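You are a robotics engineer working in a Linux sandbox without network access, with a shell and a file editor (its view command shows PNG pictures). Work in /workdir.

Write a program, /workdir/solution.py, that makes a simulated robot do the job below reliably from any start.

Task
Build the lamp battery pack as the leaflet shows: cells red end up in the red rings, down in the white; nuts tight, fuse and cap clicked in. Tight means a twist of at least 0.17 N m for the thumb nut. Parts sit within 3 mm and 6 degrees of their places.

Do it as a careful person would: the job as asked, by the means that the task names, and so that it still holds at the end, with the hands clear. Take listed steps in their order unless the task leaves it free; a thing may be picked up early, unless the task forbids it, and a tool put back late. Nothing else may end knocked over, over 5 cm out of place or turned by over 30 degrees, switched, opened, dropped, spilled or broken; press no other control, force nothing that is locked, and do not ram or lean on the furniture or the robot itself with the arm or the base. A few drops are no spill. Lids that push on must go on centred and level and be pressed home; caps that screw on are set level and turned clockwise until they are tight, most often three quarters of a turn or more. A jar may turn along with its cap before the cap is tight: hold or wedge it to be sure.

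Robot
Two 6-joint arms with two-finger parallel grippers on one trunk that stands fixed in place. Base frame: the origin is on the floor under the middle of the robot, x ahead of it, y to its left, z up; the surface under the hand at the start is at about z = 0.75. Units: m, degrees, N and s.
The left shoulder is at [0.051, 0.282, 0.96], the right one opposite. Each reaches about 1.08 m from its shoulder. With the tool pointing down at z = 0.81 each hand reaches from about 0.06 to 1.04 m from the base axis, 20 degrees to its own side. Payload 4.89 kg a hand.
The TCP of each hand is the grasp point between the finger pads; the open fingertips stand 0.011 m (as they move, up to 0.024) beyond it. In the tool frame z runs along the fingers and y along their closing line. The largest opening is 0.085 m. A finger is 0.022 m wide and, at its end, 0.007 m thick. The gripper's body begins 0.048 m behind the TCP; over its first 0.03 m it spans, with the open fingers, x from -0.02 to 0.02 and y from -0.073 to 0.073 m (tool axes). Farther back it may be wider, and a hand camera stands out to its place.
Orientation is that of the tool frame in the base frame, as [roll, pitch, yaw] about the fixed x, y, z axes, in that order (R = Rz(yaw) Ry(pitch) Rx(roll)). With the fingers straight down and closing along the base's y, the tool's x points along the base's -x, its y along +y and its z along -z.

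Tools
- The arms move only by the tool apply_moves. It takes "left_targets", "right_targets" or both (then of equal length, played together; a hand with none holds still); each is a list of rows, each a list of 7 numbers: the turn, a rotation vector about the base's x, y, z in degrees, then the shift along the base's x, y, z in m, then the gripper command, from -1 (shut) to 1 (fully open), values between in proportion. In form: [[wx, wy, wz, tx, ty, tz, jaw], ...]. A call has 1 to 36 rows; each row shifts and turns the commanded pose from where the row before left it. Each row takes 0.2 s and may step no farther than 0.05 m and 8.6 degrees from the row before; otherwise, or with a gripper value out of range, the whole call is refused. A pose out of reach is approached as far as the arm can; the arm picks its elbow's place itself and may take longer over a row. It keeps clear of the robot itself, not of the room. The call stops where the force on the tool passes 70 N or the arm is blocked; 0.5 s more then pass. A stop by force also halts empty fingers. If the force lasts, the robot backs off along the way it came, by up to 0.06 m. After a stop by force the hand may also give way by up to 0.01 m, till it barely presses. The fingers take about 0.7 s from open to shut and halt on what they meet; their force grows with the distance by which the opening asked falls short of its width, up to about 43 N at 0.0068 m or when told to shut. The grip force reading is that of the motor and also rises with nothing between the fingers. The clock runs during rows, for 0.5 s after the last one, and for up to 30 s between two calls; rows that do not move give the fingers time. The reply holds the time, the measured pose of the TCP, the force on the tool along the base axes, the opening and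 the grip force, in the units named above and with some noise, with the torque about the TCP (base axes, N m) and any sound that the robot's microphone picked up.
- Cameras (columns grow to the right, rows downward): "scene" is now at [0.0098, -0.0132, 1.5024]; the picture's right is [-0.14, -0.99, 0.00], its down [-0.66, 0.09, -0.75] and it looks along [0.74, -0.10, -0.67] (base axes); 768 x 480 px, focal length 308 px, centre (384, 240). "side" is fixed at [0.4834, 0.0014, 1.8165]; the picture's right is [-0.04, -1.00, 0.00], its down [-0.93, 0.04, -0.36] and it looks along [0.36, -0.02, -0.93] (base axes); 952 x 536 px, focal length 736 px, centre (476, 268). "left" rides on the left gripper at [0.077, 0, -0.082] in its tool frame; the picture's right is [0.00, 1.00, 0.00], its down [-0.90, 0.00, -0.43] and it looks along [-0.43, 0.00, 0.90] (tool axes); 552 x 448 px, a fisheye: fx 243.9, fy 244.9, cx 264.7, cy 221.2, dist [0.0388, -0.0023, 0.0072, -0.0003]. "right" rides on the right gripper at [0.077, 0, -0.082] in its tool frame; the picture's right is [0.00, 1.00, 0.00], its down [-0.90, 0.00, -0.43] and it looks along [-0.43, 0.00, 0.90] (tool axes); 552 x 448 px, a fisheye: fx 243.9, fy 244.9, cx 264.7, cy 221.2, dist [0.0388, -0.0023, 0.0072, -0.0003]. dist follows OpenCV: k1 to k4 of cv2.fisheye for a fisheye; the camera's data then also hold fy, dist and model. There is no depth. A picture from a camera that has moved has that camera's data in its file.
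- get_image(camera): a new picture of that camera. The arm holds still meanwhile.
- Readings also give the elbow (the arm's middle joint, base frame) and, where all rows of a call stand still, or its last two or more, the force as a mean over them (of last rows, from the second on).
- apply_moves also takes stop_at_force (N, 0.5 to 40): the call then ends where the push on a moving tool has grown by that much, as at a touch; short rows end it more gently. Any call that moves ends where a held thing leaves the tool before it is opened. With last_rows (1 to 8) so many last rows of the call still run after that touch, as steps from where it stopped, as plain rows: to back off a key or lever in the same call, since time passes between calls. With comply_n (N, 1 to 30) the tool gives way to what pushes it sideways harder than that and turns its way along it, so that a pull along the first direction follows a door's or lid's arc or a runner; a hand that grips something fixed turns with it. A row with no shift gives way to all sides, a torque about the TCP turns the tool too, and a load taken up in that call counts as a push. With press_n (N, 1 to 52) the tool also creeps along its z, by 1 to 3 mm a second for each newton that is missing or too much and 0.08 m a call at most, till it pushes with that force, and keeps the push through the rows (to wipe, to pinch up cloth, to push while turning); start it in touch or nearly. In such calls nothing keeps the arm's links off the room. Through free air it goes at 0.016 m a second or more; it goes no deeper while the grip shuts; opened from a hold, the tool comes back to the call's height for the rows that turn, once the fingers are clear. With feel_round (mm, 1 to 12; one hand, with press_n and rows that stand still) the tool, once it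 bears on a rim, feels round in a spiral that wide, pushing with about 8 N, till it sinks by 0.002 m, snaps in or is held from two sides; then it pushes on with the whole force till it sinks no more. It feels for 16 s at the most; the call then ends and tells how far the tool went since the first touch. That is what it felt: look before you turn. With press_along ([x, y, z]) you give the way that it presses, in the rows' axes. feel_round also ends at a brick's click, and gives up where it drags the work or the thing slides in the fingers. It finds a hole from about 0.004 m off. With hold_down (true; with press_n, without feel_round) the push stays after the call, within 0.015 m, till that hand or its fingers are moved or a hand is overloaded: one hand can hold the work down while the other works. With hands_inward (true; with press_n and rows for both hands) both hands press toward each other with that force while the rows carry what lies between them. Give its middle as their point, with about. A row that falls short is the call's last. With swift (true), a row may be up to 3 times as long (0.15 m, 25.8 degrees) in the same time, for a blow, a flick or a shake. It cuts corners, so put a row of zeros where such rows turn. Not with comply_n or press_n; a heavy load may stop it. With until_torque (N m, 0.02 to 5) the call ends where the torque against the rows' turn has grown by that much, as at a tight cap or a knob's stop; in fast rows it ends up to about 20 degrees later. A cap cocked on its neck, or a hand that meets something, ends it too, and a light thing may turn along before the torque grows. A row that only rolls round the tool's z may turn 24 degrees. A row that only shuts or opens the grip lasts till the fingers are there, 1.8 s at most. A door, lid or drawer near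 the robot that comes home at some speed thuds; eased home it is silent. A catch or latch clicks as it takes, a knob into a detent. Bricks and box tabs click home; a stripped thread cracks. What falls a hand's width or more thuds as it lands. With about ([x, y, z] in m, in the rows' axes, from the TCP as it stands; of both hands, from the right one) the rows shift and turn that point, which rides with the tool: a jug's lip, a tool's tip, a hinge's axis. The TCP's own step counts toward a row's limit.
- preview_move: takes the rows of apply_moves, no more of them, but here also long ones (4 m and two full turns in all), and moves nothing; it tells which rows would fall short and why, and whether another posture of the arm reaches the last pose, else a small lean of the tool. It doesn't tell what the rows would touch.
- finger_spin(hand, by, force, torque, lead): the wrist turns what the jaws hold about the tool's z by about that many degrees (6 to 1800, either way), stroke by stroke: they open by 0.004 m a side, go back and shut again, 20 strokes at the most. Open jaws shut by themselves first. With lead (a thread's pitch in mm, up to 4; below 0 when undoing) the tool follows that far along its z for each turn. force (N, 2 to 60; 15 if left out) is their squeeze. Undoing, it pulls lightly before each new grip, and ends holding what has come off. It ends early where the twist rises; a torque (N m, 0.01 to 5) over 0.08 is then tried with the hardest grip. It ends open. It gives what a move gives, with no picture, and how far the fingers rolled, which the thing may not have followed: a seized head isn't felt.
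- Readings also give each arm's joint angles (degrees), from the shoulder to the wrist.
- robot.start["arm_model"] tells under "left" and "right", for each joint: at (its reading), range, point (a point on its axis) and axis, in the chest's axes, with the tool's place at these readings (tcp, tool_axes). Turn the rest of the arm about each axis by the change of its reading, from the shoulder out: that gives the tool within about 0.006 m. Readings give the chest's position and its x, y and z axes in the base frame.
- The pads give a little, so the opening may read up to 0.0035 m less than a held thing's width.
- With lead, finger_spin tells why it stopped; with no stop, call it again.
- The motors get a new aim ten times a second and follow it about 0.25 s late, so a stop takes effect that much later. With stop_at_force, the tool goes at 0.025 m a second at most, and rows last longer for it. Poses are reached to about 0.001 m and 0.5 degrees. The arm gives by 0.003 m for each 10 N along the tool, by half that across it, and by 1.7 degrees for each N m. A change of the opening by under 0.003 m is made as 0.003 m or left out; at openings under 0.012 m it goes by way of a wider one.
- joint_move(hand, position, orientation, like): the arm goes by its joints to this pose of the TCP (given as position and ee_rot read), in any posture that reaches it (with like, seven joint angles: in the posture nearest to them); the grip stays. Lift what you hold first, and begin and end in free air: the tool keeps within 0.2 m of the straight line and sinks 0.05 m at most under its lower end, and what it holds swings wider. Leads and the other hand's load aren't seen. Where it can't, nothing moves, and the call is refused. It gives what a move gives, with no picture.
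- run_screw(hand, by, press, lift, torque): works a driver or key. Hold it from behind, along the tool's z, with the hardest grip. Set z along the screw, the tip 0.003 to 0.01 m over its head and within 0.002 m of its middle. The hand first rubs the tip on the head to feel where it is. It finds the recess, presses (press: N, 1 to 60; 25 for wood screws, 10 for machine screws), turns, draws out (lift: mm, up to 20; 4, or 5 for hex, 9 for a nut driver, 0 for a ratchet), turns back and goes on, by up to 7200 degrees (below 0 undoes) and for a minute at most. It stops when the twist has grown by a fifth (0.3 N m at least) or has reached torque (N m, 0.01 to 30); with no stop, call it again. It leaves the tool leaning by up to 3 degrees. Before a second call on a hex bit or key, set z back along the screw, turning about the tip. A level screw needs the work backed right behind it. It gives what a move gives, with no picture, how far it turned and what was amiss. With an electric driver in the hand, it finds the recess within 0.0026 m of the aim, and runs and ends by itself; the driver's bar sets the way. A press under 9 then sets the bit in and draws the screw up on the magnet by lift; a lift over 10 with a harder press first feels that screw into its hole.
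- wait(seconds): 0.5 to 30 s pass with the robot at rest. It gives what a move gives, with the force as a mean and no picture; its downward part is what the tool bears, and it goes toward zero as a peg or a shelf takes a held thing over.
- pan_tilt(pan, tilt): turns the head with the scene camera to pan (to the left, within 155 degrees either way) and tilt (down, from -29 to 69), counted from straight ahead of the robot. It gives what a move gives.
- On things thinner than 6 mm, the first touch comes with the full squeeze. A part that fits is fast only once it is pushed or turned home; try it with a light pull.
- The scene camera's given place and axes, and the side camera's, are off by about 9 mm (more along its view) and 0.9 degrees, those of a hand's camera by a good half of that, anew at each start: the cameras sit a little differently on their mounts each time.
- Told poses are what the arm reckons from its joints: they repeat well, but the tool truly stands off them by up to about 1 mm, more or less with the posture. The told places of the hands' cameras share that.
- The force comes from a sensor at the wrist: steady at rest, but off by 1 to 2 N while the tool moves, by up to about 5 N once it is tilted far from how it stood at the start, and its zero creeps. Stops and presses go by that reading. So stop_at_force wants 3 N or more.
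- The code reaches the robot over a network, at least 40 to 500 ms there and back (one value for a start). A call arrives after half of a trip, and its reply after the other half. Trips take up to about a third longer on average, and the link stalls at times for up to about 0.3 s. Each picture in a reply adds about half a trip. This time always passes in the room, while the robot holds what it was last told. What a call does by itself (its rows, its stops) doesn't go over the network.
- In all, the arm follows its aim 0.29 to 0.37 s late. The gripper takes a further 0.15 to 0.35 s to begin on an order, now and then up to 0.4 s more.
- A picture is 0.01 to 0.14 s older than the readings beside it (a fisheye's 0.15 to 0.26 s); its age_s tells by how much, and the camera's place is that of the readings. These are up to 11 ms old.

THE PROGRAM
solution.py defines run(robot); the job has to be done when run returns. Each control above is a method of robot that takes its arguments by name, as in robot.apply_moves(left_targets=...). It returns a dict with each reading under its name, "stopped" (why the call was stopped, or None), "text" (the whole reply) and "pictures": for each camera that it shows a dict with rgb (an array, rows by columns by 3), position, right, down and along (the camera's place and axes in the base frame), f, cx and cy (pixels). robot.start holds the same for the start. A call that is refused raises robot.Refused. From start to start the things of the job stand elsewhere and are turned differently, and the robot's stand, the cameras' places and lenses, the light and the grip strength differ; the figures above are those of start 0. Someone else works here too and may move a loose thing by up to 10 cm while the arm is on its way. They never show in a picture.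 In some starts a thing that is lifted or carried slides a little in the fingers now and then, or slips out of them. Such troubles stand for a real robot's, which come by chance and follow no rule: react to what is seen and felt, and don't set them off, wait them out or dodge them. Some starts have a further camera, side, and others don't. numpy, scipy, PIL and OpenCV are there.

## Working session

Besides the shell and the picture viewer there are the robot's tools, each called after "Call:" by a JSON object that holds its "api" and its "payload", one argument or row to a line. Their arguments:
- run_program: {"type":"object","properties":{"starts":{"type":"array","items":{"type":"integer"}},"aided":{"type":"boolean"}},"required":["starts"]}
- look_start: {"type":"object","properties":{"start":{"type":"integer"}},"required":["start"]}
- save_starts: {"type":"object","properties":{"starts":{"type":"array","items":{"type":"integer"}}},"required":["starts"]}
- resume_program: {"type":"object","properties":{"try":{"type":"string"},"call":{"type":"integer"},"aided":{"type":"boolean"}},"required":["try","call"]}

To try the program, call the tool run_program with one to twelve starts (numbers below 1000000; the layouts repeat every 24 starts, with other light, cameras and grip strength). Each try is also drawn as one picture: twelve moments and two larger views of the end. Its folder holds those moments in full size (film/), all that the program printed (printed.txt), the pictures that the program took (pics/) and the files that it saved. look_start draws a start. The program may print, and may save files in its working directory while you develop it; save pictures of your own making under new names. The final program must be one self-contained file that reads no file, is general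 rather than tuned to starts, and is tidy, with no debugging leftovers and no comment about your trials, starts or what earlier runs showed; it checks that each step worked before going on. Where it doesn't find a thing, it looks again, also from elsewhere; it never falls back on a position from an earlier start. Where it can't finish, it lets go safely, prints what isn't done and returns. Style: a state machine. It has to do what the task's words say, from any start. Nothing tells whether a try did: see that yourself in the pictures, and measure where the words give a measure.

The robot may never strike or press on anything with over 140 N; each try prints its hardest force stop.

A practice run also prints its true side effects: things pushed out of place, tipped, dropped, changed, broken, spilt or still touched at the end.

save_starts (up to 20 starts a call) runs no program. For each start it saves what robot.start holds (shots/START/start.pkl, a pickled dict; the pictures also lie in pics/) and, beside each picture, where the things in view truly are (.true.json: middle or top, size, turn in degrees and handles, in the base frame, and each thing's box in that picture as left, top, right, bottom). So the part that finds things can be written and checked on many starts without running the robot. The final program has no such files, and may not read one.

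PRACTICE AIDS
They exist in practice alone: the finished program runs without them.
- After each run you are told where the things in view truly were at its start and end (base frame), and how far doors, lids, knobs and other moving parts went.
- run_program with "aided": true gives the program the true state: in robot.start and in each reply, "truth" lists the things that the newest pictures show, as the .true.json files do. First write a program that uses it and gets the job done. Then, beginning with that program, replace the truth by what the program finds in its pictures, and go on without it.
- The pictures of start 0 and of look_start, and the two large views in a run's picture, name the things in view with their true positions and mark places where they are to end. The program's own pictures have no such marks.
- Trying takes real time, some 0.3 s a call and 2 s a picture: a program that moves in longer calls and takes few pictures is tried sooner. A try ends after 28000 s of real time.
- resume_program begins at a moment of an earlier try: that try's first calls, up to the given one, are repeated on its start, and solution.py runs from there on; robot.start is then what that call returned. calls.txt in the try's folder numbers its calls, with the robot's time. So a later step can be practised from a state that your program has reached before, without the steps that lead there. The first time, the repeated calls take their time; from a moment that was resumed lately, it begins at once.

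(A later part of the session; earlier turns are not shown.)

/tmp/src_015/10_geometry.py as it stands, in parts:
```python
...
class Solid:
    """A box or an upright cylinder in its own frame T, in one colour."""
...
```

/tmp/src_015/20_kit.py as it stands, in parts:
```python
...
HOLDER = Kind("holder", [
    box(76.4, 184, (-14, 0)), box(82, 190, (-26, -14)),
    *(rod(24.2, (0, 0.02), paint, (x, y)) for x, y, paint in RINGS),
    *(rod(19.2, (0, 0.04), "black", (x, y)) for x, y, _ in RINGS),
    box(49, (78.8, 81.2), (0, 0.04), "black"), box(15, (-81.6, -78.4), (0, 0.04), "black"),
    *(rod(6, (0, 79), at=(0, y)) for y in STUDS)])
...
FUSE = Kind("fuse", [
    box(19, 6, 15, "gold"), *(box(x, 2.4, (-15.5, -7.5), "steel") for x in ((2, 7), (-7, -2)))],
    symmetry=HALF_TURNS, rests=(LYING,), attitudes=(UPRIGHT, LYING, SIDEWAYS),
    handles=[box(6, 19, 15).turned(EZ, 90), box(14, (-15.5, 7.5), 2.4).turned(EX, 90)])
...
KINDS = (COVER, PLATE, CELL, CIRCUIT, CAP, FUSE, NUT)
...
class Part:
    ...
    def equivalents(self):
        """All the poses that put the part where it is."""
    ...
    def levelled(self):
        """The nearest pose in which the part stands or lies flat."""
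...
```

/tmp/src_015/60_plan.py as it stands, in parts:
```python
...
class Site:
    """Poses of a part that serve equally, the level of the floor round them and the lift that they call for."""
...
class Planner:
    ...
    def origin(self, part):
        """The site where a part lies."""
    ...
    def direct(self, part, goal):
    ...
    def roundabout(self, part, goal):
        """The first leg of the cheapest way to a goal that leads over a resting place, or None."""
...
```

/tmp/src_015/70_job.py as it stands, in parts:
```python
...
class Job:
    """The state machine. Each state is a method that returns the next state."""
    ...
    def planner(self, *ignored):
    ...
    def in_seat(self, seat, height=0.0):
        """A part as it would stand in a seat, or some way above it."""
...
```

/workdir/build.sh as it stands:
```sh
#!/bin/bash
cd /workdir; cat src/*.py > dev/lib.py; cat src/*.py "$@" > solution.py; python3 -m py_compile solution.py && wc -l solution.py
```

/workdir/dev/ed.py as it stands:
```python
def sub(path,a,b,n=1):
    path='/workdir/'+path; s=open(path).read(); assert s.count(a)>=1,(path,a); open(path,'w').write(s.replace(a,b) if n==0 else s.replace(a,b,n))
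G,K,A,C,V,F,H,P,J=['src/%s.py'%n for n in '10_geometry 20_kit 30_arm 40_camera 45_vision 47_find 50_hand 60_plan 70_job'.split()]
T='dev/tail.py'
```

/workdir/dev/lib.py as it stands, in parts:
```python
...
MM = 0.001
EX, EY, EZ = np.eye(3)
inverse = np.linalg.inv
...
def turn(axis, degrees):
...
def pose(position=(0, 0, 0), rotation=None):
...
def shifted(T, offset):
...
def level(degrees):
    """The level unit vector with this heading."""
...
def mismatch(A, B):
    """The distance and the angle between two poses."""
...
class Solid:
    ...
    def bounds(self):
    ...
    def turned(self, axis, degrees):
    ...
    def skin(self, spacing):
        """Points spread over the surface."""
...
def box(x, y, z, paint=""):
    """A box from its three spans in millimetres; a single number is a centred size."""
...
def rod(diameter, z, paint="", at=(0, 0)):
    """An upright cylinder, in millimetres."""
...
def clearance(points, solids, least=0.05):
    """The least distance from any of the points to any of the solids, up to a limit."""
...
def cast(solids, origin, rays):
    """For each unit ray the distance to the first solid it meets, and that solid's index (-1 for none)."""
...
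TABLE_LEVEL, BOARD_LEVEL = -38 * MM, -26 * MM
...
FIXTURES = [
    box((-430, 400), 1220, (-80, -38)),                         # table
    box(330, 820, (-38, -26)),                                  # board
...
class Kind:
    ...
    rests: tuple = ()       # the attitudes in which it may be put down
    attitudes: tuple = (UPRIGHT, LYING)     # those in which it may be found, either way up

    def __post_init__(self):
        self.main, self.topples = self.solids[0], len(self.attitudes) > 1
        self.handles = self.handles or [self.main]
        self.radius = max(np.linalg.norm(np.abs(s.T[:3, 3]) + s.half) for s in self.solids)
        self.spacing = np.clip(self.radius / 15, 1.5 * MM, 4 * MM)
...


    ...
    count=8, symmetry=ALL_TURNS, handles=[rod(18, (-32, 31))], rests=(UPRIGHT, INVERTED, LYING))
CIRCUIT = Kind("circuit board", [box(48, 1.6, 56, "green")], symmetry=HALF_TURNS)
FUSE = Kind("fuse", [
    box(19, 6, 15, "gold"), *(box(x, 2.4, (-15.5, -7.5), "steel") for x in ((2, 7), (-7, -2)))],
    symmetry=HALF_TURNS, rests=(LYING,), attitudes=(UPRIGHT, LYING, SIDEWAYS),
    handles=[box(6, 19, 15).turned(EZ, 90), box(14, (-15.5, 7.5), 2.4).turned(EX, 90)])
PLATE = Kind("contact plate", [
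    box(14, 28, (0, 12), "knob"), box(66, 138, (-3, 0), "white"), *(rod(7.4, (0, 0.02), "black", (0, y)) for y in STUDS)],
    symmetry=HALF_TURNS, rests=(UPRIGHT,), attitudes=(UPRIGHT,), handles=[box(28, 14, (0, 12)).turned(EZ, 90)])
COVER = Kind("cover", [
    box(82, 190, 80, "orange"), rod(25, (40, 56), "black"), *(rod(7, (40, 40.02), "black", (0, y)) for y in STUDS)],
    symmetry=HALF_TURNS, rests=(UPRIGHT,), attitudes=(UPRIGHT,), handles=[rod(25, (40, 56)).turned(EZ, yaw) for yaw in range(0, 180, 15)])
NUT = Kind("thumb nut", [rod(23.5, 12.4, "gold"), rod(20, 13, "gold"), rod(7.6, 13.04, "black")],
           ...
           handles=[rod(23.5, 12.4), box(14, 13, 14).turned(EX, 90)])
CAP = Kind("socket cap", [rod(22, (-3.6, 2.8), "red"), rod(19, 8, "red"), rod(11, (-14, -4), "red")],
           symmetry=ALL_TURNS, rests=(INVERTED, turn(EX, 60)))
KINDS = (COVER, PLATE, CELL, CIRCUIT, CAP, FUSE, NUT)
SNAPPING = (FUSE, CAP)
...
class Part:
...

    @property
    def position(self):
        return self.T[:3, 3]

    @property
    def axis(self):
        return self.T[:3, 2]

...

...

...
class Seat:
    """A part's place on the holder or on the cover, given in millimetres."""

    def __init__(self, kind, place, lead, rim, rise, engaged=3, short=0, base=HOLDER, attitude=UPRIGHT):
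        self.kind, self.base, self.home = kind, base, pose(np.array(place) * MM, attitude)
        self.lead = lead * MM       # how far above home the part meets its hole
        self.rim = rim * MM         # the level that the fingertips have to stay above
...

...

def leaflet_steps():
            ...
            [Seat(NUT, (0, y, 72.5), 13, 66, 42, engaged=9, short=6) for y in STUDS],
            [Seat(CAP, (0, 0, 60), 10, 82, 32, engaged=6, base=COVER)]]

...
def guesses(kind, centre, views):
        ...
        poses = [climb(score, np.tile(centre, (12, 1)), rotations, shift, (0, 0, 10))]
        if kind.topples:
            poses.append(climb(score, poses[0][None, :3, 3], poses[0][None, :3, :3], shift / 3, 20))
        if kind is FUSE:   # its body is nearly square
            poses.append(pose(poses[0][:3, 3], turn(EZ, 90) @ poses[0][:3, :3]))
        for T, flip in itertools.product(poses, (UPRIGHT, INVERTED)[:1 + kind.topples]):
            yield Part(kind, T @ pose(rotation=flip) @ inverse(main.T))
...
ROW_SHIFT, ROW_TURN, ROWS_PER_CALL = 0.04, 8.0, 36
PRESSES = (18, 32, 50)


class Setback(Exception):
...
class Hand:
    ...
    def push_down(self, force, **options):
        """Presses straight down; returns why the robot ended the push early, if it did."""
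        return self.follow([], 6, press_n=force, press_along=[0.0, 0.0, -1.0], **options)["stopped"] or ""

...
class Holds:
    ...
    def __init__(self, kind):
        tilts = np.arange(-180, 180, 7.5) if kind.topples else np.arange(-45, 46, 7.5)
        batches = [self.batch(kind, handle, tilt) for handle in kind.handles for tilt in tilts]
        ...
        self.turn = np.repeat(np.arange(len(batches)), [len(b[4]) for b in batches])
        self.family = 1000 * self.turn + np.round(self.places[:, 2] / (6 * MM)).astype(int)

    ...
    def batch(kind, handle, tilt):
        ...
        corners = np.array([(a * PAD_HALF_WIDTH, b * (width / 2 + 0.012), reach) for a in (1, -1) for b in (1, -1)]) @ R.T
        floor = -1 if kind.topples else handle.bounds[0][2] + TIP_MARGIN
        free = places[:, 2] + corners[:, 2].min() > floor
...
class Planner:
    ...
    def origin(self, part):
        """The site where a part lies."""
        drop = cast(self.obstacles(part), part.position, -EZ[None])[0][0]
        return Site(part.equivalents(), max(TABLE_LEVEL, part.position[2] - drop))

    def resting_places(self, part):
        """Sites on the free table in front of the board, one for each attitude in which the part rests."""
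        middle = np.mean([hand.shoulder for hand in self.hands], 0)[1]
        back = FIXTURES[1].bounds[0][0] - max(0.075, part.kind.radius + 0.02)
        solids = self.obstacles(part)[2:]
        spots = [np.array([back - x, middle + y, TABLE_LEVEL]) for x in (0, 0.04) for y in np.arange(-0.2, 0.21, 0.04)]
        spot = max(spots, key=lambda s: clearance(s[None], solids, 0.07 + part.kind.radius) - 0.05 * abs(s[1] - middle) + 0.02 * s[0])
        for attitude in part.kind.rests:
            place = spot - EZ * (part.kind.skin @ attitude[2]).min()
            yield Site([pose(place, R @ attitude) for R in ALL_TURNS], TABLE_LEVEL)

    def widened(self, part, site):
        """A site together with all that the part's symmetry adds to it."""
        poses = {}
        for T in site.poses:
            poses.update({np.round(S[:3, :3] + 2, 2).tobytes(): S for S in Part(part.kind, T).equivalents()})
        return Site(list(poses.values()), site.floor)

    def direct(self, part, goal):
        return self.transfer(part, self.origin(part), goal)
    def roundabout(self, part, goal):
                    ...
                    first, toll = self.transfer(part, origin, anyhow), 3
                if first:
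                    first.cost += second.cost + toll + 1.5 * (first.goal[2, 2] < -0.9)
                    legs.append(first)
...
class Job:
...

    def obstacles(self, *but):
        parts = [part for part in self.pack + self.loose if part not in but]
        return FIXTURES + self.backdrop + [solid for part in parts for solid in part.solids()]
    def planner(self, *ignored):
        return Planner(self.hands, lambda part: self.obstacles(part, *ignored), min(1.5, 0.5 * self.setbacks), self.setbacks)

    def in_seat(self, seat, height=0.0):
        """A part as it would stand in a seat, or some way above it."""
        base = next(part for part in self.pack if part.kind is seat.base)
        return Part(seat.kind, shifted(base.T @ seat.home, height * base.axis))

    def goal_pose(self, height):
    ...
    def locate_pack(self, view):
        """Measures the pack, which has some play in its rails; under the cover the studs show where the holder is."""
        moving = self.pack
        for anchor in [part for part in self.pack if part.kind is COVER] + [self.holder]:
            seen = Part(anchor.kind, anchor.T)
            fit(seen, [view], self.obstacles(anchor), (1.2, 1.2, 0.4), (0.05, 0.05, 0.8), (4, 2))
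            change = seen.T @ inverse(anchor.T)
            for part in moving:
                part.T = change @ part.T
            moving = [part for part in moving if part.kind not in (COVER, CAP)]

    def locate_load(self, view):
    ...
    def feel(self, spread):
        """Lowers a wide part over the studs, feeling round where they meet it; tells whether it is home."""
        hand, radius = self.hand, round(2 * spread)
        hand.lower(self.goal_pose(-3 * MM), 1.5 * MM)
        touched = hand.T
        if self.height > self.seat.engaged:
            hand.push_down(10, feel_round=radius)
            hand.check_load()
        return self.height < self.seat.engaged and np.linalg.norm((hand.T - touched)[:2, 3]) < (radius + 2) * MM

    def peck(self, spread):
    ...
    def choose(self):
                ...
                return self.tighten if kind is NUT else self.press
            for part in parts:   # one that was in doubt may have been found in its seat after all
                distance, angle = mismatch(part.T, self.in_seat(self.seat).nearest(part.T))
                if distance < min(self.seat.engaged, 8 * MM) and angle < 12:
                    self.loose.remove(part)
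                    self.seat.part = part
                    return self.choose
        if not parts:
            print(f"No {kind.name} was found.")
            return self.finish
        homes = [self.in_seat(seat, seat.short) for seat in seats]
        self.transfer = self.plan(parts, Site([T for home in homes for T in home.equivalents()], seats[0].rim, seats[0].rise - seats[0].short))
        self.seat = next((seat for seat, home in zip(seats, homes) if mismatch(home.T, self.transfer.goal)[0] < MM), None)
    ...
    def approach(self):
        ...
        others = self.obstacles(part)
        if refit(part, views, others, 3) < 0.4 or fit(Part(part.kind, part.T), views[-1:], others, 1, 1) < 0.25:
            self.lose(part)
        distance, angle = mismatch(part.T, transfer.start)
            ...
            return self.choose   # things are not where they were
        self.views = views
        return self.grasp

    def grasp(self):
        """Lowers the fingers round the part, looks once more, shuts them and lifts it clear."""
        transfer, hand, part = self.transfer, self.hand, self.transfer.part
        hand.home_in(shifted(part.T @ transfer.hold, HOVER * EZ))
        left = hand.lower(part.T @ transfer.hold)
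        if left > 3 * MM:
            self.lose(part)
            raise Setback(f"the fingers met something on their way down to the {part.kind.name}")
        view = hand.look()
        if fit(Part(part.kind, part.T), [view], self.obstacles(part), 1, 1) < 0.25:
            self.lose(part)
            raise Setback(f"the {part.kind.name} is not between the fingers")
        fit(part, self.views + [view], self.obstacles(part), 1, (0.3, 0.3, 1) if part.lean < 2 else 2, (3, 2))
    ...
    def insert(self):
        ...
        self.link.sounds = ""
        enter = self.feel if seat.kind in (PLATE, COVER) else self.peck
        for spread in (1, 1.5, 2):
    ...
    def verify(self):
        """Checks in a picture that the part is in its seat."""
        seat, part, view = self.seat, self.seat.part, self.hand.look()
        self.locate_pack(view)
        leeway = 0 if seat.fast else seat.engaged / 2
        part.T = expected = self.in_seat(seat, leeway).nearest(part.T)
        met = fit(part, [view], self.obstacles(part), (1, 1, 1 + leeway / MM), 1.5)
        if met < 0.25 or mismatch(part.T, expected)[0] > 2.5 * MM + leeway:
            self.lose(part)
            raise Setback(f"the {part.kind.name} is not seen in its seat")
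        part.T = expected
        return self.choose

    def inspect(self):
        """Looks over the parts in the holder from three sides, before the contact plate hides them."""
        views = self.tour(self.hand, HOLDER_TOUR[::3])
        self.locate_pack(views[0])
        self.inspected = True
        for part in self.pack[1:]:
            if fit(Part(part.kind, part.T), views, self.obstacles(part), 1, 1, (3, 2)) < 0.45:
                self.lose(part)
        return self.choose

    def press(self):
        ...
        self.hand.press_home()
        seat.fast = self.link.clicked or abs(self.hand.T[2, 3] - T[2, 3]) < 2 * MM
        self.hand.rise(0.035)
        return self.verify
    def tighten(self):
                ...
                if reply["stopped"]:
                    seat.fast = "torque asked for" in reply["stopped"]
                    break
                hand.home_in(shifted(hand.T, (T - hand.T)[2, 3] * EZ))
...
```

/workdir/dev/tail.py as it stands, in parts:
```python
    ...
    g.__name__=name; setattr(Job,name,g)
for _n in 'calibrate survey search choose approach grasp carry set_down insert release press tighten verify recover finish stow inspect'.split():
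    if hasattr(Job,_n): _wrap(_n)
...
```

```bash
cd /workdir && cat dev/plans.sh dev/vv.py dev/t_plan.py dev/fake.py; grep -n "PLAN fuse" runs/015_start12/dev.log | cut -c1-200; ls runs/015_start12 | grep '^s0' | tr '\n' ' '
```

```text
#!/bin/bash
# plans.sh run [from-call] [to-call]: plans, searches and setbacks
awk -v a=${2:-0} -v b=${3:-99999} '/^== /{c=$5; st=$2; if(st=="search"&&c>=a&&c<=b)print c, "search"} (/PLAN|SETBACK|missing \[.+\]|DRAG|EXP/)&&c>=a&&c<=b{print c, $0} (st=="approach"||st=="grasp")&&/ fit /&&c>=a&&c<=b&&ENVIRON["V"]{print "    ",$0}' runs/$1/dev.log | sed -e 's/  */ /g' -e 's/\[ /[/g' -e "s/'//g" -e 's/\.[0-9]\([] ]\)/\1/g' | cut -c1-170
"""vv.py run kindname call...  : overlay of a part as believed at that look"""
from off import *
KN={k.name:k for k in KINDS+(HOLDER,)}
def load(run,n):
    d=pickle.load(open(f'/workdir/runs/{run}/v{n:04d}.pkl','rb')); S=d['snap']; link=OffLink(); H={s:Hand(link,s) for s in SIDES}
    loose=[Part(KN[k],T) for k,T in S['loose']]; seats=[s for st in leaflet_steps() for s in st]
    fitted=[Part(s.kind,T) for s,T in zip(seats,S['seats']) if T is not None]
    for side,jig,mount,grey,asked,ld,grip in S['hands']:
        h=H[side]; h.jig,h.mount,h.grey,h.grip=jig,mount,grey,grip; h.load=None if ld is None else loose[ld]
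    h=H[d['cam']]; setpose(h,d['told'],d['w']); pic=dict(d['pic']); pic['rgb']=cv2.imdecode(pic['rgb'],1); v=View(h,pic)
    v.holder=Part(HOLDER,S['holder']); v.loose,v.fitted,v.truth,v.y0=loose,fitted,d['truth'],S['y0']; v.part=None if S['part'] is None else loose[S['part']]; v.state=S['state']
    v.others=lambda *but: FIXTURES+[Solid(*b) for b in S['backdrop']]+[s for p in [v.holder]+loose+fitted if p not in but for s in p.solids()]
    return v
def pick(v,name):
    if name=='holder': return v.holder
    if v.part is not None and name in v.part.kind.name: return v.part
    c=[p for p in v.fitted[::-1]+v.loose if name in p.kind.name]; return c[0]
if __name__=='__main__':
    run,name=sys.argv[1:3]; ims=[]
    for n in sys.argv[3:]:
        v=load(run,int(n))
        if name=='raw': ims.append(v.rgb); continue
        p=pick(v,name); im=overlay(p,v,v.others(p),r=None,scale=4); im=cv2.resize(im,(500,500),interpolation=cv2.INTER_AREA); ims.append(im)
    rows=[np.hstack(ims[i:i+3]+[np.zeros_like(ims[0])]*(3-len(ims[i:i+3]))*(len(ims)>3)) for i in range(0,len(ims),3)]
    cv2.imwrite('/tmp/vv.png',np.vstack(rows)[...,::-1])
from off import *
from truth import truth
NAME={'battery cell':CELL,'circuit board':CIRCUIT,'contact plate':PLATE,'pack cover':COVER,'plug fuse':FUSE,'thumb nut':NUT,'socket cap':CAP}
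def parts_of(s):
    T=truth(s); y0=[t for t in T if t['name']=='contact plate'][0]['centre'][1]+0.22; P=[]
    for t in T:
        k=NAME.get(t['name'])
        if not k: continue
        R=turn(EZ,t['yaw']+90)@turn(EX,-t['tilt'])
        if k is CIRCUIT: R=np.eye(3)
        if k is CELL and t['tilt']==50: R=turn(EY,50)
        if k is CELL and abs(t['tilt']-90)<2: R=turn(EZ,t['yaw']+180)@turn(EX,90)
        if k is FUSE: R=turn(EZ,t['yaw']+90)@turn(EX,-90)
        P.append(Part(k,pose(truthT(t,y0)-R@((k.skin.min(0)+k.skin.max(0))/2),R)))
    return y0,P
class R0:
    start={'chest position':[0,0,0.96],'left_gripper_width':0.085,'right_gripper_width':0.085}
def tilt(T): return angle_between(T[:3,2],-EZ)
if __name__=='__main__':
  for s in map(int,sys.argv[1:]):
    y0,P=parts_of(s); J=Job(R0); J.loose=P; J.backdrop=Part(LEAFLET,pose((0.2 if s==12 else 0.19,0,TABLE_LEVEL))).solids()
    for h in J.hands: h.jig=pose((0.84,y0,0.788))
    out=[]; t0=time.time()
    for n in range(40):
        J.inspected=True
        try: st=J.choose()
        except Setback as e: out.append('FAIL '+str(e)); break
        if st.__name__=='finish': break
        t=J.transfer; A,B=t.start@t.hold,t.goal@t.hold
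        rise=J.seat.rise-J.seat.short if J.seat else 0.02
        way=t.hand.route(shifted(A,0.035*EZ),shifted(B,rise*EZ),t.width,J.obstacles(t.part),transform(inverse(t.hold),t.part.kind.skin))
        out.append(f"{t.part.kind.name.split()[-1][:3]}{t.hand.side[0].upper()}{tilt(A):.0f}>{tilt(B):.0f}"+('' if J.seat else '*%d'%round(t.goal[2,2]))+("w%.0f"%(t.width*1e3) if t.part.kind is FUSE else "")+(f"({t.cost:.1f})" if t.cost>3.5 else '')+('NOWAY' if way is None else ''))
        t.part.T=t.goal
        if J.seat: J.loose.remove(t.part); J.seat.part=t.part; J.seat.fast=True; t.part.T=shifted(t.goal,-J.seat.short*EZ)
    print(s,'y%d'%round(y0*100),'%.0fs'%(time.time()-t0),' '.join(out).replace('cel',''),flush=True)
import pickle,numpy as np
from scipy.spatial.transform import Rotation as Ro
class Fake:
    """kinematic stand-in for quick checks"""
    class Refused(Exception): pass
    def __init__(s,n):
        import sys; sys.path.insert(0,'/workdir'); from truth import truth
        s.start=pickle.load(open(f'/workdir/shots/{n}/start.pkl','rb')); s.start['truth']=truth(n); s.r=dict(s.start); s.rows=0
    def get_image(s,camera): return s.start
    def apply_moves(s,**k):
        for h in('left','right'):
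            for row in k.get(h+'_targets',[]):
                assert np.linalg.norm(row[:3])<=8.6 and np.linalg.norm(row[3:6])<=0.05
                s.r=dict(s.r); s.rows+=1
                s.r[h+'_position']=np.array(s.r[h+'_position'])+row[3:6]
                s.r[h+'_ee_rot']=(Ro.from_rotvec(row[:3],True)*Ro.from_euler('xyz',s.r[h+'_ee_rot'],True)).as_euler('xyz',True)
                s.r[h+'_gripper_width']=(row[6]+1)*0.0425
        s.r['stopped']=None
        return s.r
554:   PLAN fuse left [-182.6  354.8  -32.6] -> [-240.   111.2  -35. ] rest cost 10.8 tilts [0, 0] camera -150 hold [ 0.  22.6  0. ]
588:   PLAN fuse right [-239.7  111.7  -35.5] -> [-240.   111.2  -35. ] rest cost 11.2 tilts [0, 0] camera -150 hold [ 0.  23.2  0. ]
624:   PLAN fuse right [-240.2  110.8  -35.2] -> [-240.   111.2  -35. ] rest cost 11.1 tilts [0, 0] camera -150 hold [ 0.  23.2  0. ]
657:   PLAN fuse right [-239.5  111.1  -35.6] -> [-240.   111.2  -35. ] rest cost 11.2 tilts [0, 0] camera -150 hold [ 0.  23.2  0. ]
690:   PLAN fuse right [-239.8  111.6  -35.1] -> [-240.   111.2  -35. ] rest cost 11.2 tilts [0, 0] camera -150 hold [ 0.  22.6  0. ]
723:   PLAN fuse right [-240.2  111.3  -35. ] -> [-240.   111.2  -35. ] rest cost 11.1 tilts [0, 0] camera -150 hold [ 0.  22.6  0. ]
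756:   PLAN fuse right [-239.4  111.6  -35.3] -> [-240.   111.2  -35. ] rest cost 11.1 tilts [0, 0] camera -150 hold [ 0.  23.2  0. ]
789:   PLAN fuse right [-239.7  111.1  -33.9] -> [-240.   111.2  -35. ] rest cost 11.0 tilts [1, 0] camera -150 hold [ 0.  22.6  0. ]
822:   PLAN fuse right [-239.4  110.9  -35.4] -> [-240.   111.2  -35. ] rest cost 11.1 tilts [0, 0] camera -150 hold [ 0.  23.2  0. ]
855:   PLAN fuse right [-240.1  110.9  -34.6] -> [-240.   111.2  -35. ] rest cost 11.1 tilts [0, 0] camera -150 hold [ 0.  22.6  0. ]
888:   PLAN fuse right [-240.3  110.9  -35.3] -> [-240.   111.2  -35. ] rest cost 11.1 tilts [0, 0] camera -150 hold [ 0.  23.2  0. ]
920:   PLAN fuse right [-239.9  111.   -35.1] -> [-240.   111.2  -35. ] rest cost 11.2 tilts [0, 0] camera -150 hold [ 0.  22.6  0. ]
953:   PLAN fuse right [-239.9  111.4  -35.9] -> [-240.   111.2  -35. ] rest cost 11.2 tilts [0, 0] camera -150 hold [ 0.  23.8  0. ]
964:   PLAN fuse right [-241.4  110.8  -33.2] -> [  0.4 -80.2   7.4] seat cost 8.4 tilts [42, 45] camera 90 hold [ 0.  23.  16.7]
975:   PLAN fuse right [-240.9  110.4  -35. ] -> [  0.4 -80.2   7.4] seat cost 8.5 tilts [45, 45] camera 90 hold [ 0.  23.  16.7]
s0065.pkl s0087.pkl s0108.pkl s0128.pkl s0151.pkl s0168.pkl s0193.pkl s0216.pkl s0237.pkl s0261.pkl s0286.pkl s0307.pkl s0313.pkl s0323.pkl s0342.pkl s0363.pkl s0381.pkl s0399.pkl s0417.pkl s0435.pkl s0453.pkl s0471.pkl s0489.pkl s0507.pkl s0524.pkl s0542.pkl s0546.pkl s0550.pkl s0575.pkl s0583.pkl s0607.pkl s0627.pkl s0648.pkl s0660.pkl s0681.pkl s0693.pkl s0701.pkl s0726.pkl 
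```

```bash
cd /workdir && cat dev/off.py | head -40; cat > dev/snap.py <<'EOF'
from off import *
KN={k.name:k for k in KINDS+(HOLDER,)}
class R0:
    start={'chest position':[0,0,0.96],'left_gripper_width':0.085,'right_gripper_width':0.085}
def job(run,n):
    S=pickle.load(open(f'/workdir/runs/{run}/s{n:04d}.pkl','rb')); J=Job(R0)
    J.holder.T=S['holder']; J.loose=[Part(KN[n],T) for n,T in S['loose']]; J.backdrop=[Solid(*b) for b in S['backdrop']]; J.uncalibrated=[]
    for h,(_,jig,mount,grey,asked,load,grip) in zip(J.hands,S['hands']): h.jig,h.mount,h.grey=jig,mount,grey
    for s,T in zip(J.seats,S['seats']): s.part=None if T is None else Part(s.kind,T)
    for s,f in zip(J.seats,S['fast']): s.fast=f
    return J
def goal_of(J,kind):
    seats=[s for s in J.seats if s.kind is kind and not s.part]
    return Site([T for s in seats for T in J.in_seat(s,s.short).equivalents()],seats[0].rim,seats[0].rise-seats[0].short)
EOF
grep -n "^== choose" runs/015_start12/dev.log | sed -n 20,34p | awk '{print $5}' | tr '\n' ' '
cat > dev/t_tmp.py <<'EOF'
from snap import *
for n in (342,363,381,399,524,542):
    J=job('015_start12',n); p=[p for p in J.loose if p.kind is FUSE][0]; P=J.planner(); g=goal_of(J,FUSE)
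    print(n,p.position*1e3,p.axis,'lean',p.lean,'direct',P.direct(p,g) is not None, 'floor',P.origin(p).floor)
    q=Part(FUSE,p.levelled()); q.T[2,3]=-0.035
    J.loose=[q if x is p else x for x in J.loose]; t=J.planner().direct(q,g); print('   levelled',t and (t.cost,t.hand.side))
    r=J.planner().roundabout(q,g); print('   round',r.cost,r.goal[:3,3]*1e3,r.goal[:3,2])
print([(p.kind.name,p.position*1e3) for p in J.loose])
EOF
cd dev; export OMP_NUM_THREADS=1 OPENBLAS_NUM_THREADS=1; python3 t_tmp.py
```

```text
import sys,time,pickle; sys.path[:0]=['/workdir','/workdir/dev']
from lib import *
from mont import mont
np.set_printoptions(precision=2,suppress=True,linewidth=170)
class OffLink:
    def __init__(s): s.readings={'chest position':[0,0,0.96],'left_gripper_width':0.085,'right_gripper_width':0.085}
def setpose(h,told,w):
    h.link.readings[h.side+'_position']=told[:3,3]; h.link.readings[h.side+'_ee_rot']=Rotation.from_matrix(told[:3,:3]).as_euler('xyz',True); h.link.readings[h.side+'_gripper_width']=w
def views_of(L):
    link=OffLink(); hands={s:Hand(link,s) for s in SIDES}; V=[]
    for l in L:
        h=hands[l['cam']]
        if 'told' in l: setpose(h,l['told'],l['w'])
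        else: setpose(h,l['T'][h.side],l['w'][h.side])
        v=View(h,l['pic']); v.tag=l['tag']; V.append(v)
    return hands,V
def overlay(part,view,others=(),reach=2,r=None,scale=4,at=None):
    t=Trace(part,view,others,reach); c=view.project(part.position if at is None else transform(part.T,at))
    r=r or int(part.kind.radius/np.linalg.norm(part.position-view.eye)*245+8); x,y=np.round(c).astype(int)
    im=cv2.getRectSubPix(view.rgb,(2*r+1,2*r+1),(float(x),float(y))); im=cv2.resize(im,(scale*(2*r+1),)*2,interpolation=cv2.INTER_CUBIC)
    for P,col in ((view.project(transform(part.T,t.points)),(0,0,255)),(t.seen,(255,0,255))):
        for p in P: cv2.circle(im,tuple(np.round(((p-[x-r,y-r]+0.5)*scale-0.5)).astype(int).tolist()),1,col,-1)
    return im
def truthT(t,y0): return np.array(t['centre'])-[0.84,y0,0.788]
435 453 471 489 507 524 542 546 550 575 583 607 627 648 660 342 [-239.7   111.67  -35.55] [-0.87 -0.5  -0.  ] lean 0.3001066973894528 direct False floor -0.038
   levelled (np.float64(8.555065595801707), 'right')
   round 11.121670207020262 [-240.    111.17  -35.  ] [-0.87 -0.5   0.  ]
363 [-240.2   110.82  -35.24] [-0.86 -0.5  -0.  ] lean 0.34805336281816485 direct False floor -0.038
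   levelled (np.float64(8.555132324148707), 'right')
   round 11.121738791011666 [-240.    111.17  -35.  ] [-0.87 -0.5   0.  ]
381 [-239.55  111.08  -35.58] [-0.87 -0.5   0.  ] lean 0.14522613413161695 direct False floor -0.038
   levelled (np.float64(8.55509266000486), 'right')
   round 11.121698084007003 [-240.    111.17  -35.  ] [-0.87 -0.5   0.  ]
399 [-239.81  111.59  -35.12] [-0.86 -0.5   0.  ] lean 0.252731777921576 direct False floor -0.038
   levelled (np.float64(8.55512401410172), 'right')
   round 11.12173042707372 [-240.    111.17  -35.  ] [-0.87 -0.5   0.  ]
524 [-239.95  111.04  -35.06] [-0.86 -0.5  -0.  ] lean 0.40203385340507775 direct False floor -0.038
   levelled (np.float64(8.555120576978725), 'right')
   round 11.12172677855106 [-240.    111.17  -35.  ] [-0.87 -0.5   0.  ]
542 [-239.9   111.44  -35.88] [-0.87 -0.5  -0.  ] lean 0.24765561349994428 direct False floor -0.038
   levelled (np.float64(8.555094031068771), 'right')
   round 11.121699485883632 [-240.    111.17  -35.  ] [-0.87 -0.5   0.  ]
[('contact plate', array([ -90.57, -219.83,  -12.91])), ('socket cap', array([-90.39, 359.72,  -6.17])), ('thumb nut', array([  16.19, -385.81,  -19.88])), ('thumb nut', array([-154.95, -189.76,  -18.86])), ('fuse', array([-239.9 ,  111.44,  -35.  ])), ('cover', array([  53.94, -303.91,   13.48]))]
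```

```bash
cd /workdir && cat > dev/t_tmp.py <<'EOF'
from snap import *
import lib
for binmm in (6,3,1.5,0.8):
  H=holds_of(FUSE); H.family=1000*H.turn+np.round(H.places[:,2]/(binmm*MM)).astype(int); out=[]
  t0=time.time()
  for n in (342,363,381,399,417,435,453,471,489,507,524,542):
    J=job('015_start12',n); p=[p for p in J.loose if p.kind is FUSE][0]; P=J.planner(); g=goal_of(J,FUSE)
    o=P.origin(p); o.floor=min(o.floor,p.skin()[:,2].min())
    t=P.transfer(p,o,g); t2=P.direct(p,g); out.append(f"{t.cost if t else 0:.1f}/{t2.cost if t2 else 0:.1f}")
  print(binmm,out,time.time()-t0)
EOF
cd dev; export OMP_NUM_THREADS=1 OPENBLAS_NUM_THREADS=1; python3 t_tmp.py; cd ..; grep -h "PLAN fuse" runs/015_start*/dev.log | grep seat | cut -c1-170
```

```text
6 ['0.0/0.0', '0.0/0.0', '8.6/0.0', '8.6/0.0', '8.6/0.0', '0.0/0.0', '0.0/0.0', '8.6/0.0', '0.0/0.0', '8.6/0.0', '0.0/0.0', '0.0/0.0'] 1.267195224761963
3 ['9.8/0.0', '9.7/9.7', '8.6/0.0', '8.6/9.7', '8.6/9.7', '9.7/9.7', '8.4/8.4', '8.6/9.7', '8.5/8.5', '8.6/9.7', '9.7/9.7', '9.8/0.0'] 1.8096222877502441
1.5 ['9.8/0.0', '9.7/9.7', '8.6/0.0', '8.6/9.7', '8.6/9.7', '9.7/9.7', '8.4/8.4', '8.6/9.7', '0.0/0.0', '8.6/9.7', '9.7/9.7', '9.8/0.0'] 2.571192502975464
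0.8 ['9.8/0.0', '9.7/9.7', '8.6/0.0', '8.6/9.7', '8.6/9.7', '9.7/9.7', '8.4/8.4', '8.6/9.7', '8.5/8.5', '8.6/9.7', '9.7/9.7', '9.8/0.0'] 3.442584276199341
   PLAN fuse right [-104.3  250.2  -22.5] -> [  0.5 -79.8   6.9] seat cost 6.0 tilts [60, 30] camera -90 hold [ -0.  -19.3  18.5]
   PLAN fuse right [-121.    23.5  -23. ] -> [  0.1 -80.1   6.8] seat cost 8.6 tilts [45, 45] camera 90 hold [ 0.  23.  16.7]
   PLAN fuse right [-191.5   30.8  -34.6] -> [ -0.5 -80.1   7. ] seat cost 7.5 tilts [52, 37] camera -90 hold [ -0.  -21.3  18. ]
   PLAN fuse right [-241.4  110.8  -33.2] -> [  0.4 -80.2   7.4] seat cost 8.4 tilts [42, 45] camera 90 hold [ 0.  23.  16.7]
   PLAN fuse right [-240.9  110.4  -35. ] -> [  0.4 -80.2   7.4] seat cost 8.5 tilts [45, 45] camera 90 hold [ 0.  23.  16.7]
   PLAN fuse right [-239.6   58.5  -35.7] -> [ -0.4 -80.1   6.7] seat cost 7.7 tilts [60, 30] camera -90 hold [ -0.  -20.9  18.2]
   PLAN fuse right [-239.9   62.9  -35.2] -> [ -0.4 -80.1   6.7] seat cost 7.3 tilts [60, 30] camera -90 hold [ -0.  -20.2  20. ]
   PLAN fuse right [-147.     6.2  -23. ] -> [ -0.4 -80.1   6.8] seat cost 7.0 tilts [60, 30] camera -90 hold [ -0.  -19.9  19.5]
   PLAN fuse right [-215.2  445.7  -34.5] -> [ -0.1 -80.7   6.8] seat cost 7.8 tilts [52, 38] camera -90 hold [ -0.  -21.3  18. ]
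   PLAN fuse right [-215.2  445.8  -34.4] -> [ -0.1 -80.7   6.8] seat cost 7.2 tilts [52, 38] camera -90 hold [ -0.  -21.   17.5]
   PLAN fuse right [-215.3  445.7  -34.7] -> [ -0.1 -80.7   6.8] seat cost 7.9 tilts [52, 38] camera -90 hold [ -0.  -21.3  18. ]
   PLAN fuse right [-215.2  445.8  -34.3] -> [ -0.1 -80.7   6.8] seat cost 7.2 tilts [52, 38] camera -90 hold [ -0.  -21.   17.5]
   PLAN fuse right [-215.3  445.8  -34.3] -> [ -0.1 -80.7   6.8] seat cost 7.1 tilts [52, 38] camera -90 hold [ -0.  -21.   17.5]
   PLAN fuse right [-215.4  445.7  -34.4] -> [ -0.1 -80.7   6.8] seat cost 7.8 tilts [52, 38] camera -90 hold [ -0.  -21.3  18. ]
   PLAN fuse right [-215.2  445.8  -34.7] -> [ -0.1 -80.7   6.8] seat cost 7.9 tilts [52, 38] camera -90 hold [ -0.  -21.3  18. ]
   PLAN fuse right [-220.   442.8  -34.4] -> [ -0.1 -80.7   6.8] seat cost 6.0 tilts [56, 30] camera -90 hold [ -0.  -19.3  18.5]
   PLAN fuse right [-233.1  -28.1  -33.9] -> [  0.2 -80.3   7.3] seat cost 5.0 tilts [60, 30] camera -90 hold [ -0.  -18.7  17.4]
   PLAN fuse right [-240.4    9.8  -36.5] -> [  0.2 -79.9   7.7] seat cost 8.7 tilts [60, 30] camera -90 hold [ -0.  -21.5  19.3]
   PLAN fuse right [-152.9  288.   -21.9] -> [  0.2 -80.7   7.2] seat cost 6.1 tilts [52, 37] camera -90 hold [ -0.  -20.6  17. ]
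```

```bash
cd /workdir/dev && cat > e6.py <<'EOF'
from ed import *
# ---- kit
sub(K,'''    attitudes: tuple = (UPRIGHT, LYING)     # those in which it may be found, either way up

    def __post_init__(self):
        self.main, self.topples = self.solids[0], len(self.attitudes) > 1
''','''    attitudes: tuple = (UPRIGHT, LYING)     # those in which it may be found
    wide: bool = False      # it covers the pack, is held from above and is not looked for upside down

    def __post_init__(self):
        self.main = self.solids[0]
''')
sub(K,'''CIRCUIT = Kind("circuit board", [box(48, 1.6, 56, "green")], symmetry=HALF_TURNS)
''','''CIRCUIT = Kind("circuit board", [
    box(48, 1.6, 56, "green"),
    *(box(x, (0.8, 0.85), z, paint).turned(EZ, yaw) for yaw in (0, 180)
      for x, z, paint in (((5, 15), (8, 17), "black"), ((-7, -1.5), (10.5, 15.5), "black"), ((-18, -12), (5, 19), "steel")))],
    symmetry=HALF_TURNS, rests=(turn(EZ, -90) @ LYING,), handles=[box(48, 1.6, 56), box(1.6, 48, 56).turned(EZ, 90)])
''')
sub(K,'''rests=(UPRIGHT,), attitudes=(UPRIGHT,), handles=[box(28, 14''','''rests=(UPRIGHT,), attitudes=(UPRIGHT,), wide=True, handles=[box(28, 14''')
sub(K,'''rests=(UPRIGHT,), attitudes=(UPRIGHT,), handles=[rod(25, (40, 56))''','''rests=(UPRIGHT,), attitudes=(UPRIGHT, SIDEWAYS, SIDEWAYS.T), wide=True,
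    handles=[rod(25, (40, 56))''')
sub(K,'rod(11, (-14, -4), "red")','rod(11, (-11, -4), "red")')
sub(K,'turn(EX, 60)))','turn(EX, 53)))')
sub(K,'''    """A part's place on the holder or on the cover, given in millimetres."""

    def __init__(self, kind, place, lead, rim, rise, engaged=3, short=0, base=HOLDER, attitude=UPRIGHT):
        self.kind, self.base, self.home = kind, base, pose(np.array(place) * MM, attitude)
''','''    """A part's place in the pack, given in millimetres from the holder's origin."""

    def __init__(self, kind, place, lead, rim, rise, engaged=3, short=0, attitude=UPRIGHT):
        self.kind, self.home = kind, pose(np.array(place) * MM, attitude)
''')
sub(K,'[Seat(CAP, (0, 0, 60), 10, 82, 32, engaged=6, base=COVER)]]','[Seat(CAP, (0, 0, 87), 7, 82, 31, engaged=5)]]')
# ---- find
sub(F,'''        if kind.topples:
            poses.append(climb(score, poses[0][None, :3, 3], poses[0][None, :3, :3], shift / 3, 20))
''','''        poses.append(climb(score, poses[0][None, :3, 3], poses[0][None, :3, :3], shift / 3, 20))
''')
sub(F,'(UPRIGHT, INVERTED)[:1 + kind.topples]','[UPRIGHT] if kind.wide else [UPRIGHT, INVERTED]')
# ---- plan
sub(P,'np.arange(-180, 180, 7.5) if kind.topples else np.arange(-45, 46, 7.5)','np.arange(-45, 31, 7.5) if kind.wide else np.arange(-180, 180, 7.5)')
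sub(P,'np.round(self.places[:, 2] / (6 * MM))','np.round(self.places[:, 2] / min(6 * MM, kind.radius / 6))')
sub(P,'floor = -1 if kind.topples else handle.bounds[0][2] + TIP_MARGIN','floor = handle.bounds[0][2] + TIP_MARGIN if kind.wide else -1')
sub(P,'''        drop = cast(self.obstacles(part), part.position, -EZ[None])[0][0]
        return Site(part.equivalents(), max(TABLE_LEVEL, part.position[2] - drop))
''','''        skin, solids = part.skin(), self.obstacles(part)
        corners = (skin[np.r_[skin[:, :2].argmin(0), skin[:, :2].argmax(0)]] - part.position) * (0.5, 0.5, 0) + part.position
        floor = max(TABLE_LEVEL, min(corner[2] - cast(solids, corner, -EZ[None])[0][0] for corner in corners))
        sunk = floor - skin[:, 2].min()
        return Site(part.equivalents(), floor - sunk if 0 < sunk < 2 * MM else floor)
''')
sub(P,'''        """Sites on the free table in front of the board, one for each attitude in which the part rests."""
        middle = np.mean([hand.shoulder for hand in self.hands], 0)[1]
        back = FIXTURES[1].bounds[0][0] - max(0.075, part.kind.radius + 0.02)
        solids = self.obstacles(part)[2:]
        spots = [np.array([back - x, middle + y, TABLE_LEVEL]) for x in (0, 0.04) for y in np.arange(-0.2, 0.21, 0.04)]
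        spot = max(spots, key=lambda s: clearance(s[None], solids, 0.07 + part.kind.radius) - 0.05 * abs(s[1] - middle) + 0.02 * s[0])
        for attitude in part.kind.rests:
            place = spot - EZ * (part.kind.skin @ attitude[2]).min()
            yield Site([pose(place, R @ attitude) for R in ALL_TURNS], TABLE_LEVEL)
''','''        """Sites on the free table in front of the board, one for each attitude in which the part rests.

        The circuit board is laid over the board's edge instead, where it can be pinched aslant.
        """
        kind, edge, solids = part.kind, FIXTURES[1].bounds[0][0], self.obstacles(part)[2:]
        middle = np.mean([hand.shoulder for hand in self.hands], 0)[1]
        rows = [(edge - max(0.075, kind.radius + 0.02) - x, TABLE_LEVEL) for x in (0, 0.04)]
        rows, turns = ([(edge + 6 * MM, BOARD_LEVEL)], [UPRIGHT]) if kind is CIRCUIT else (rows, ALL_TURNS)

        def merit(spot):
            whim = 0.02 * self.chance * self.random.random()
            return clearance(spot[None], solids, 0.07 + kind.radius) - 0.05 * abs(spot[1] - middle) + 0.02 * spot[0] + whim

        spot = max((np.array([x, middle + y, z]) for x, z in rows for y in np.arange(-0.2, 0.21, 0.04)), key=merit)
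        for attitude in kind.rests:
            place = spot - EZ * (kind.skin @ attitude[2]).min()
            yield Site([pose(place, R @ attitude) for R in turns], TABLE_LEVEL)
''')
sub(P,'''                if first:
                    first.cost''','''                if first and max(np.divide(mismatch(first.start, first.goal), (0.015, 20))) > 1:
                    first.cost''')
open('/workdir/'+P,'a').close()
s=open('/workdir/'+P).read().rstrip('\n')
s+='''

    def drag(self, part):
        """A transfer along the ground to a freer place, with shut fingertips on the part's top; or None."""
        skin, solids = part.skin(), self.obstacles(part)
        tightest = min(0, clearance(skin + MM * EZ, solids)) - MM

        def merit(way):
            if any(clearance(skin + MM * EZ + share * way, solids) < tightest for share in np.linspace(0, 1, 9)):
                return -np.inf
            end = part.position + way
            off_edge = np.abs(np.abs(end[:2]) - FIXTURES[1].half[:2]).min() - part.kind.radius
            return min(clearance(skin + way, solids[2:], 0.04), 0.03 + off_edge) - 0.1 * np.linalg.norm(way) \\
                - 0.1 * way[0] + 0.01 * self.chance * self.random.random()

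        ways = [(merit(way), way) for way in (level(a) * length for a in range(0, 360, 30) for length in (0.025, 0.05, 0.08))]
        top = np.r_[part.position[:2], skin[:, 2].max()]
        for (worth, way), tilt, hand in itertools.product(sorted(ways, key=lambda entry: -entry[0])[:6], (0, 15), self.hands):
            tools = [pose(top - fingertip_reach(0) * R[:, 2], R) for R in (tool_rotation(yaw, tilt) for yaw in range(0, 360, 30))]
            tools = [T for T in tools if worth > -1 and all(hand.room(shifted(T, share * way + MM * EZ), 0, solids) >= 0 for share in (0.5, 1))]
            cost, k = stance(hand, [shifted(T, MM * EZ) for T in tools], 0, solids)
            if k is not None:
                return Transfer(cost, hand, part, part.T, shifted(part.T, way), inverse(part.T) @ tools[k], 0.0)
        return None


'''
open('/workdir/'+P,'w').write(s)
# ---- job
sub(J,'''        return Planner(self.hands, lambda part: self.obstacles(part, *ignored), min(1.5, 0.5 * self.setbacks), self.setbacks)
''','''        trouble = self.setbacks + self.rounds // 5
        return Planner(self.hands, lambda part: self.obstacles(part, *ignored), min(1.5, 0.5 * trouble), trouble)
''')
sub(J,'''        base = next(part for part in self.pack if part.kind is seat.base)
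        return Part(seat.kind, shifted(base.T @ seat.home, height * base.axis))
''','''        return Part(seat.kind, shifted(self.holder.T @ seat.home, height * EZ))

    def in_place(self, seat, views):
        """How much of a fitted part's outline the pictures show where it belongs."""
        leeway = 0 if seat.fast else seat.engaged / 2
        seen = Part(seat.kind, seat.part.T)
        met = fit(seen, views, self.obstacles(seat.part), (1, 1, 1 + leeway / MM), 1.5, (3, 2))
        return met if mismatch(seen.T, seat.part.T)[0] < 3 * MM + leeway else 0.0

    def assign(self, seat, part, fast):
        """Books a loose part as being in a seat."""
        self.loose = [other for other in self.loose if other is not part]
        seat.part, seat.fast = part, fast
        part.T = self.in_seat(seat, 0 if fast else seat.engaged / 2).nearest(part.T)
''')
sub(J,'''        """Measures the pack, which has some play in its rails; under the cover the studs show where the holder is."""
        moving = self.pack
        for anchor in [part for part in self.pack if part.kind is COVER] + [self.holder]:
            seen = Part(anchor.kind, anchor.T)
            fit(seen, [view], self.obstacles(anchor), (1.2, 1.2, 0.4), (0.05, 0.05, 0.8), (4, 2))
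            change = seen.T @ inverse(anchor.T)
            for part in moving:
                part.T = change @ part.T
            moving = [part for part in moving if part.kind not in (COVER, CAP)]
''','''        """Measures the pack, which has some play in its rails, by the cover or by the holder, if one is in full sight."""
        anchor = [self.holder, *(part for part in self.pack + [self.hand.load] if part and part.kind.wide)][-1]
        if anchor.kind is not PLATE and anchor is not self.hand.load:
            seen = Part(anchor.kind, inverse(self.holder.T) @ anchor.T)
            fit(seen, [view], self.obstacles(anchor), (1.2, 1.2, 0.4), (0.05, 0.05, 0.8), (4, 2))
            change = seen.T @ inverse(anchor.T)
            for part in self.pack:
                part.T = change @ part.T
''')
sub(J,'''        hand, radius = self.hand, round(2 * spread)
        hand.lower(self.goal_pose(-3 * MM), 1.5 * MM)
        touched = hand.T
        if self.height > self.seat.engaged:
            hand.push_down(10, feel_round=radius)
            hand.check_load()
        return self.height < self.seat.engaged and np.linalg.norm((hand.T - touched)[:2, 3]) < (radius + 2) * MM
''','''        hand, before = self.hand, np.inf
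        hand.lower(self.goal_pose(-3 * MM), 1.5 * MM)
        while self.seat.engaged <= self.height < before - 2 * MM:
            before = self.height
            hand.push_down(10, feel_round=round(2 * spread))
            hand.check_load()
        return self.height < self.seat.engaged
''')
sub(J,'''                    self.loose.remove(part)
                    self.seat.part = part
                    return self.choose
''','''                    self.assign(self.seat, part, kind not in (*SNAPPING, NUT))
                    return self.choose
''')
sub(J,'''        homes = [self.in_seat(seat, seat.short) for seat in seats]
''','''        parts = [part for part in parts if (np.abs(part.position[:2]) < HOLDER.main.half[:2]).all()] or parts
        homes = [self.in_seat(seat, seat.short) for seat in seats]
''')
sub(J,'''        for part in parts:
            def nearness(other):
                return clearance(np.array([part.position, goal.poses[0][:3, 3]]), other.solids(), 1) - other.kind.radius

            for other in sorted((other for other in self.loose if other is not part), key=nearness)[:3]:
                without = self.planner(other)
                if (without.direct(part, goal) or without.roundabout(part, goal)) and (transfer := planner.aside(other)):
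                    return transfer
''','''        for part in parts:
            def nearness(other):
                return clearance(np.array([part.position, goal.poses[0][:3, 3]]), other.solids(), 1) - other.kind.radius

            for other in sorted((other for other in self.loose if other is not part), key=nearness)[:3]:
                without = self.planner(other)
                if (without.direct(part, goal) or without.roundabout(part, goal)) and (transfer := planner.aside(other)):
                    return transfer
            if transfer := planner.drag(part):
                return transfer
''')
sub(J,'''        if refit(part, views, others, 3) < 0.4 or fit(Part(part.kind, part.T), views[-1:], others, 1, 1) < 0.25:
''','''        if refit(part, views, others, 3) < 1.6 * self.least_met or fit(Part(part.kind, part.T), views[-1:], others, 1, 1) < self.least_met:
''')
sub(J,'''        self.views = views
        return self.grasp
''','''        self.views = views
        return self.grasp if transfer.width else self.drag

    def drag(self):
        """Slides a part that can't be pinched where it lies to a freer place, and has it looked for there."""
        transfer, hand, part = self.transfer, self.hand, self.transfer.part
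        way = (transfer.goal - transfer.start)[:3, 3]
        hand.home_in(shifted(part.T @ transfer.hold, HOVER * EZ))
        if hand.lower(shifted(part.T @ transfer.hold, -6 * MM * EZ), 2 * MM, 3) < 0.012:
            hand.follow(between(hand.T, shifted(hand.T, way), 2 * MM), press_n=4, press_along=DOWN)
            part.T = transfer.goal
        hand.rise(0.04)
        self.lose(part)
        return self.choose
''')
sub(J,'self.obstacles(part), 1, 1) < 0.25:\n            self.lose(part)\n            raise Setback(f"the {part.kind.name} is not between','self.obstacles(part), 1, 1) < self.least_met:\n            self.lose(part)\n            raise Setback(f"the {part.kind.name} is not between')
sub(J,'''    def obstacles(self, *but):
''','''    @property
    def least_met(self):
        """The share of a part's outline that one picture has to show; less once the part has often been looked for."""
        return 0.25 if self.rounds < 5 else 0.12

    def obstacles(self, *but):
''')
sub(J,'''            self.loose.remove(part)
            self.inspected = False
            seat.part, seat.fast = part, self.link.clicked if part.kind in SNAPPING else part.kind is not NUT
''','''            self.assign(seat, part, self.link.clicked if part.kind in SNAPPING else part.kind is not NUT)
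            self.inspected = False
''')
sub(J,'''        seat, part, view = self.seat, self.seat.part, self.hand.look()
        self.locate_pack(view)
        leeway = 0 if seat.fast else seat.engaged / 2
        part.T = expected = self.in_seat(seat, leeway).nearest(part.T)
        met = fit(part, [view], self.obstacles(part), (1, 1, 1 + leeway / MM), 1.5)
        if met < 0.25 or mismatch(part.T, expected)[0] > 2.5 * MM + leeway:
            self.lose(part)
            raise Setback(f"the {part.kind.name} is not seen in its seat")
        part.T = expected
        return self.choose
''','''        view = self.hand.look()
        self.locate_pack(view)
        return self.choose if self.in_place(self.seat, [view]) > 0.3 else self.inspect
''')
sub(J,'''        """Looks over the parts in the holder from three sides, before the contact plate hides them."""
''','''        """Looks from three sides at the fitted parts that no later one hides."""
''')
sub(J,'''        for part in self.pack[1:]:
            if fit(Part(part.kind, part.T), views, self.obstacles(part), 1, 1, (3, 2)) < 0.45:
                self.lose(part)
        return self.choose
''','''        for seat in reversed([seat for seat in self.seats if seat.part]):
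            if self.in_place(seat, views) < 0.4:
                self.lose(seat.part)
            elif seat.kind.wide:
                break
        return self.choose
''')
sub(J,'''        seat.fast = self.link.clicked or abs(self.hand.T[2, 3] - T[2, 3]) < 2 * MM
''','''        self.assign(seat, seat.part, self.link.clicked or abs(self.hand.T[2, 3] - T[2, 3]) < 2 * MM)
''')
sub(J,'''                    seat.fast = "torque asked for" in reply["stopped"]
''','''                    self.assign(seat, seat.part, "torque asked for" in reply["stopped"])
''')
sub(J,'self.feel if seat.kind in (PLATE, COVER) else self.peck','self.feel if seat.kind.wide else self.peck')
sub(H,'PRESSES = (18, 32, 50)\n','PRESSES = (18, 32, 50)\nDOWN = [0.0, 0.0, -1.0]\n')
sub(H,'press_along=[0.0, 0.0, -1.0]','press_along=DOWN')
sub(T,"finish stow inspect'","finish stow inspect drag'")
EOF
python3 e6.py && cd .. && ./build.sh dev/tail.py && python3 dev/names.py dev/lib.py; grep -n "topples" src/*.py
```

```text
1957 solution.py
undefined x top
undefined y top
undefined yaw top
undefined R top
stored only set()
```

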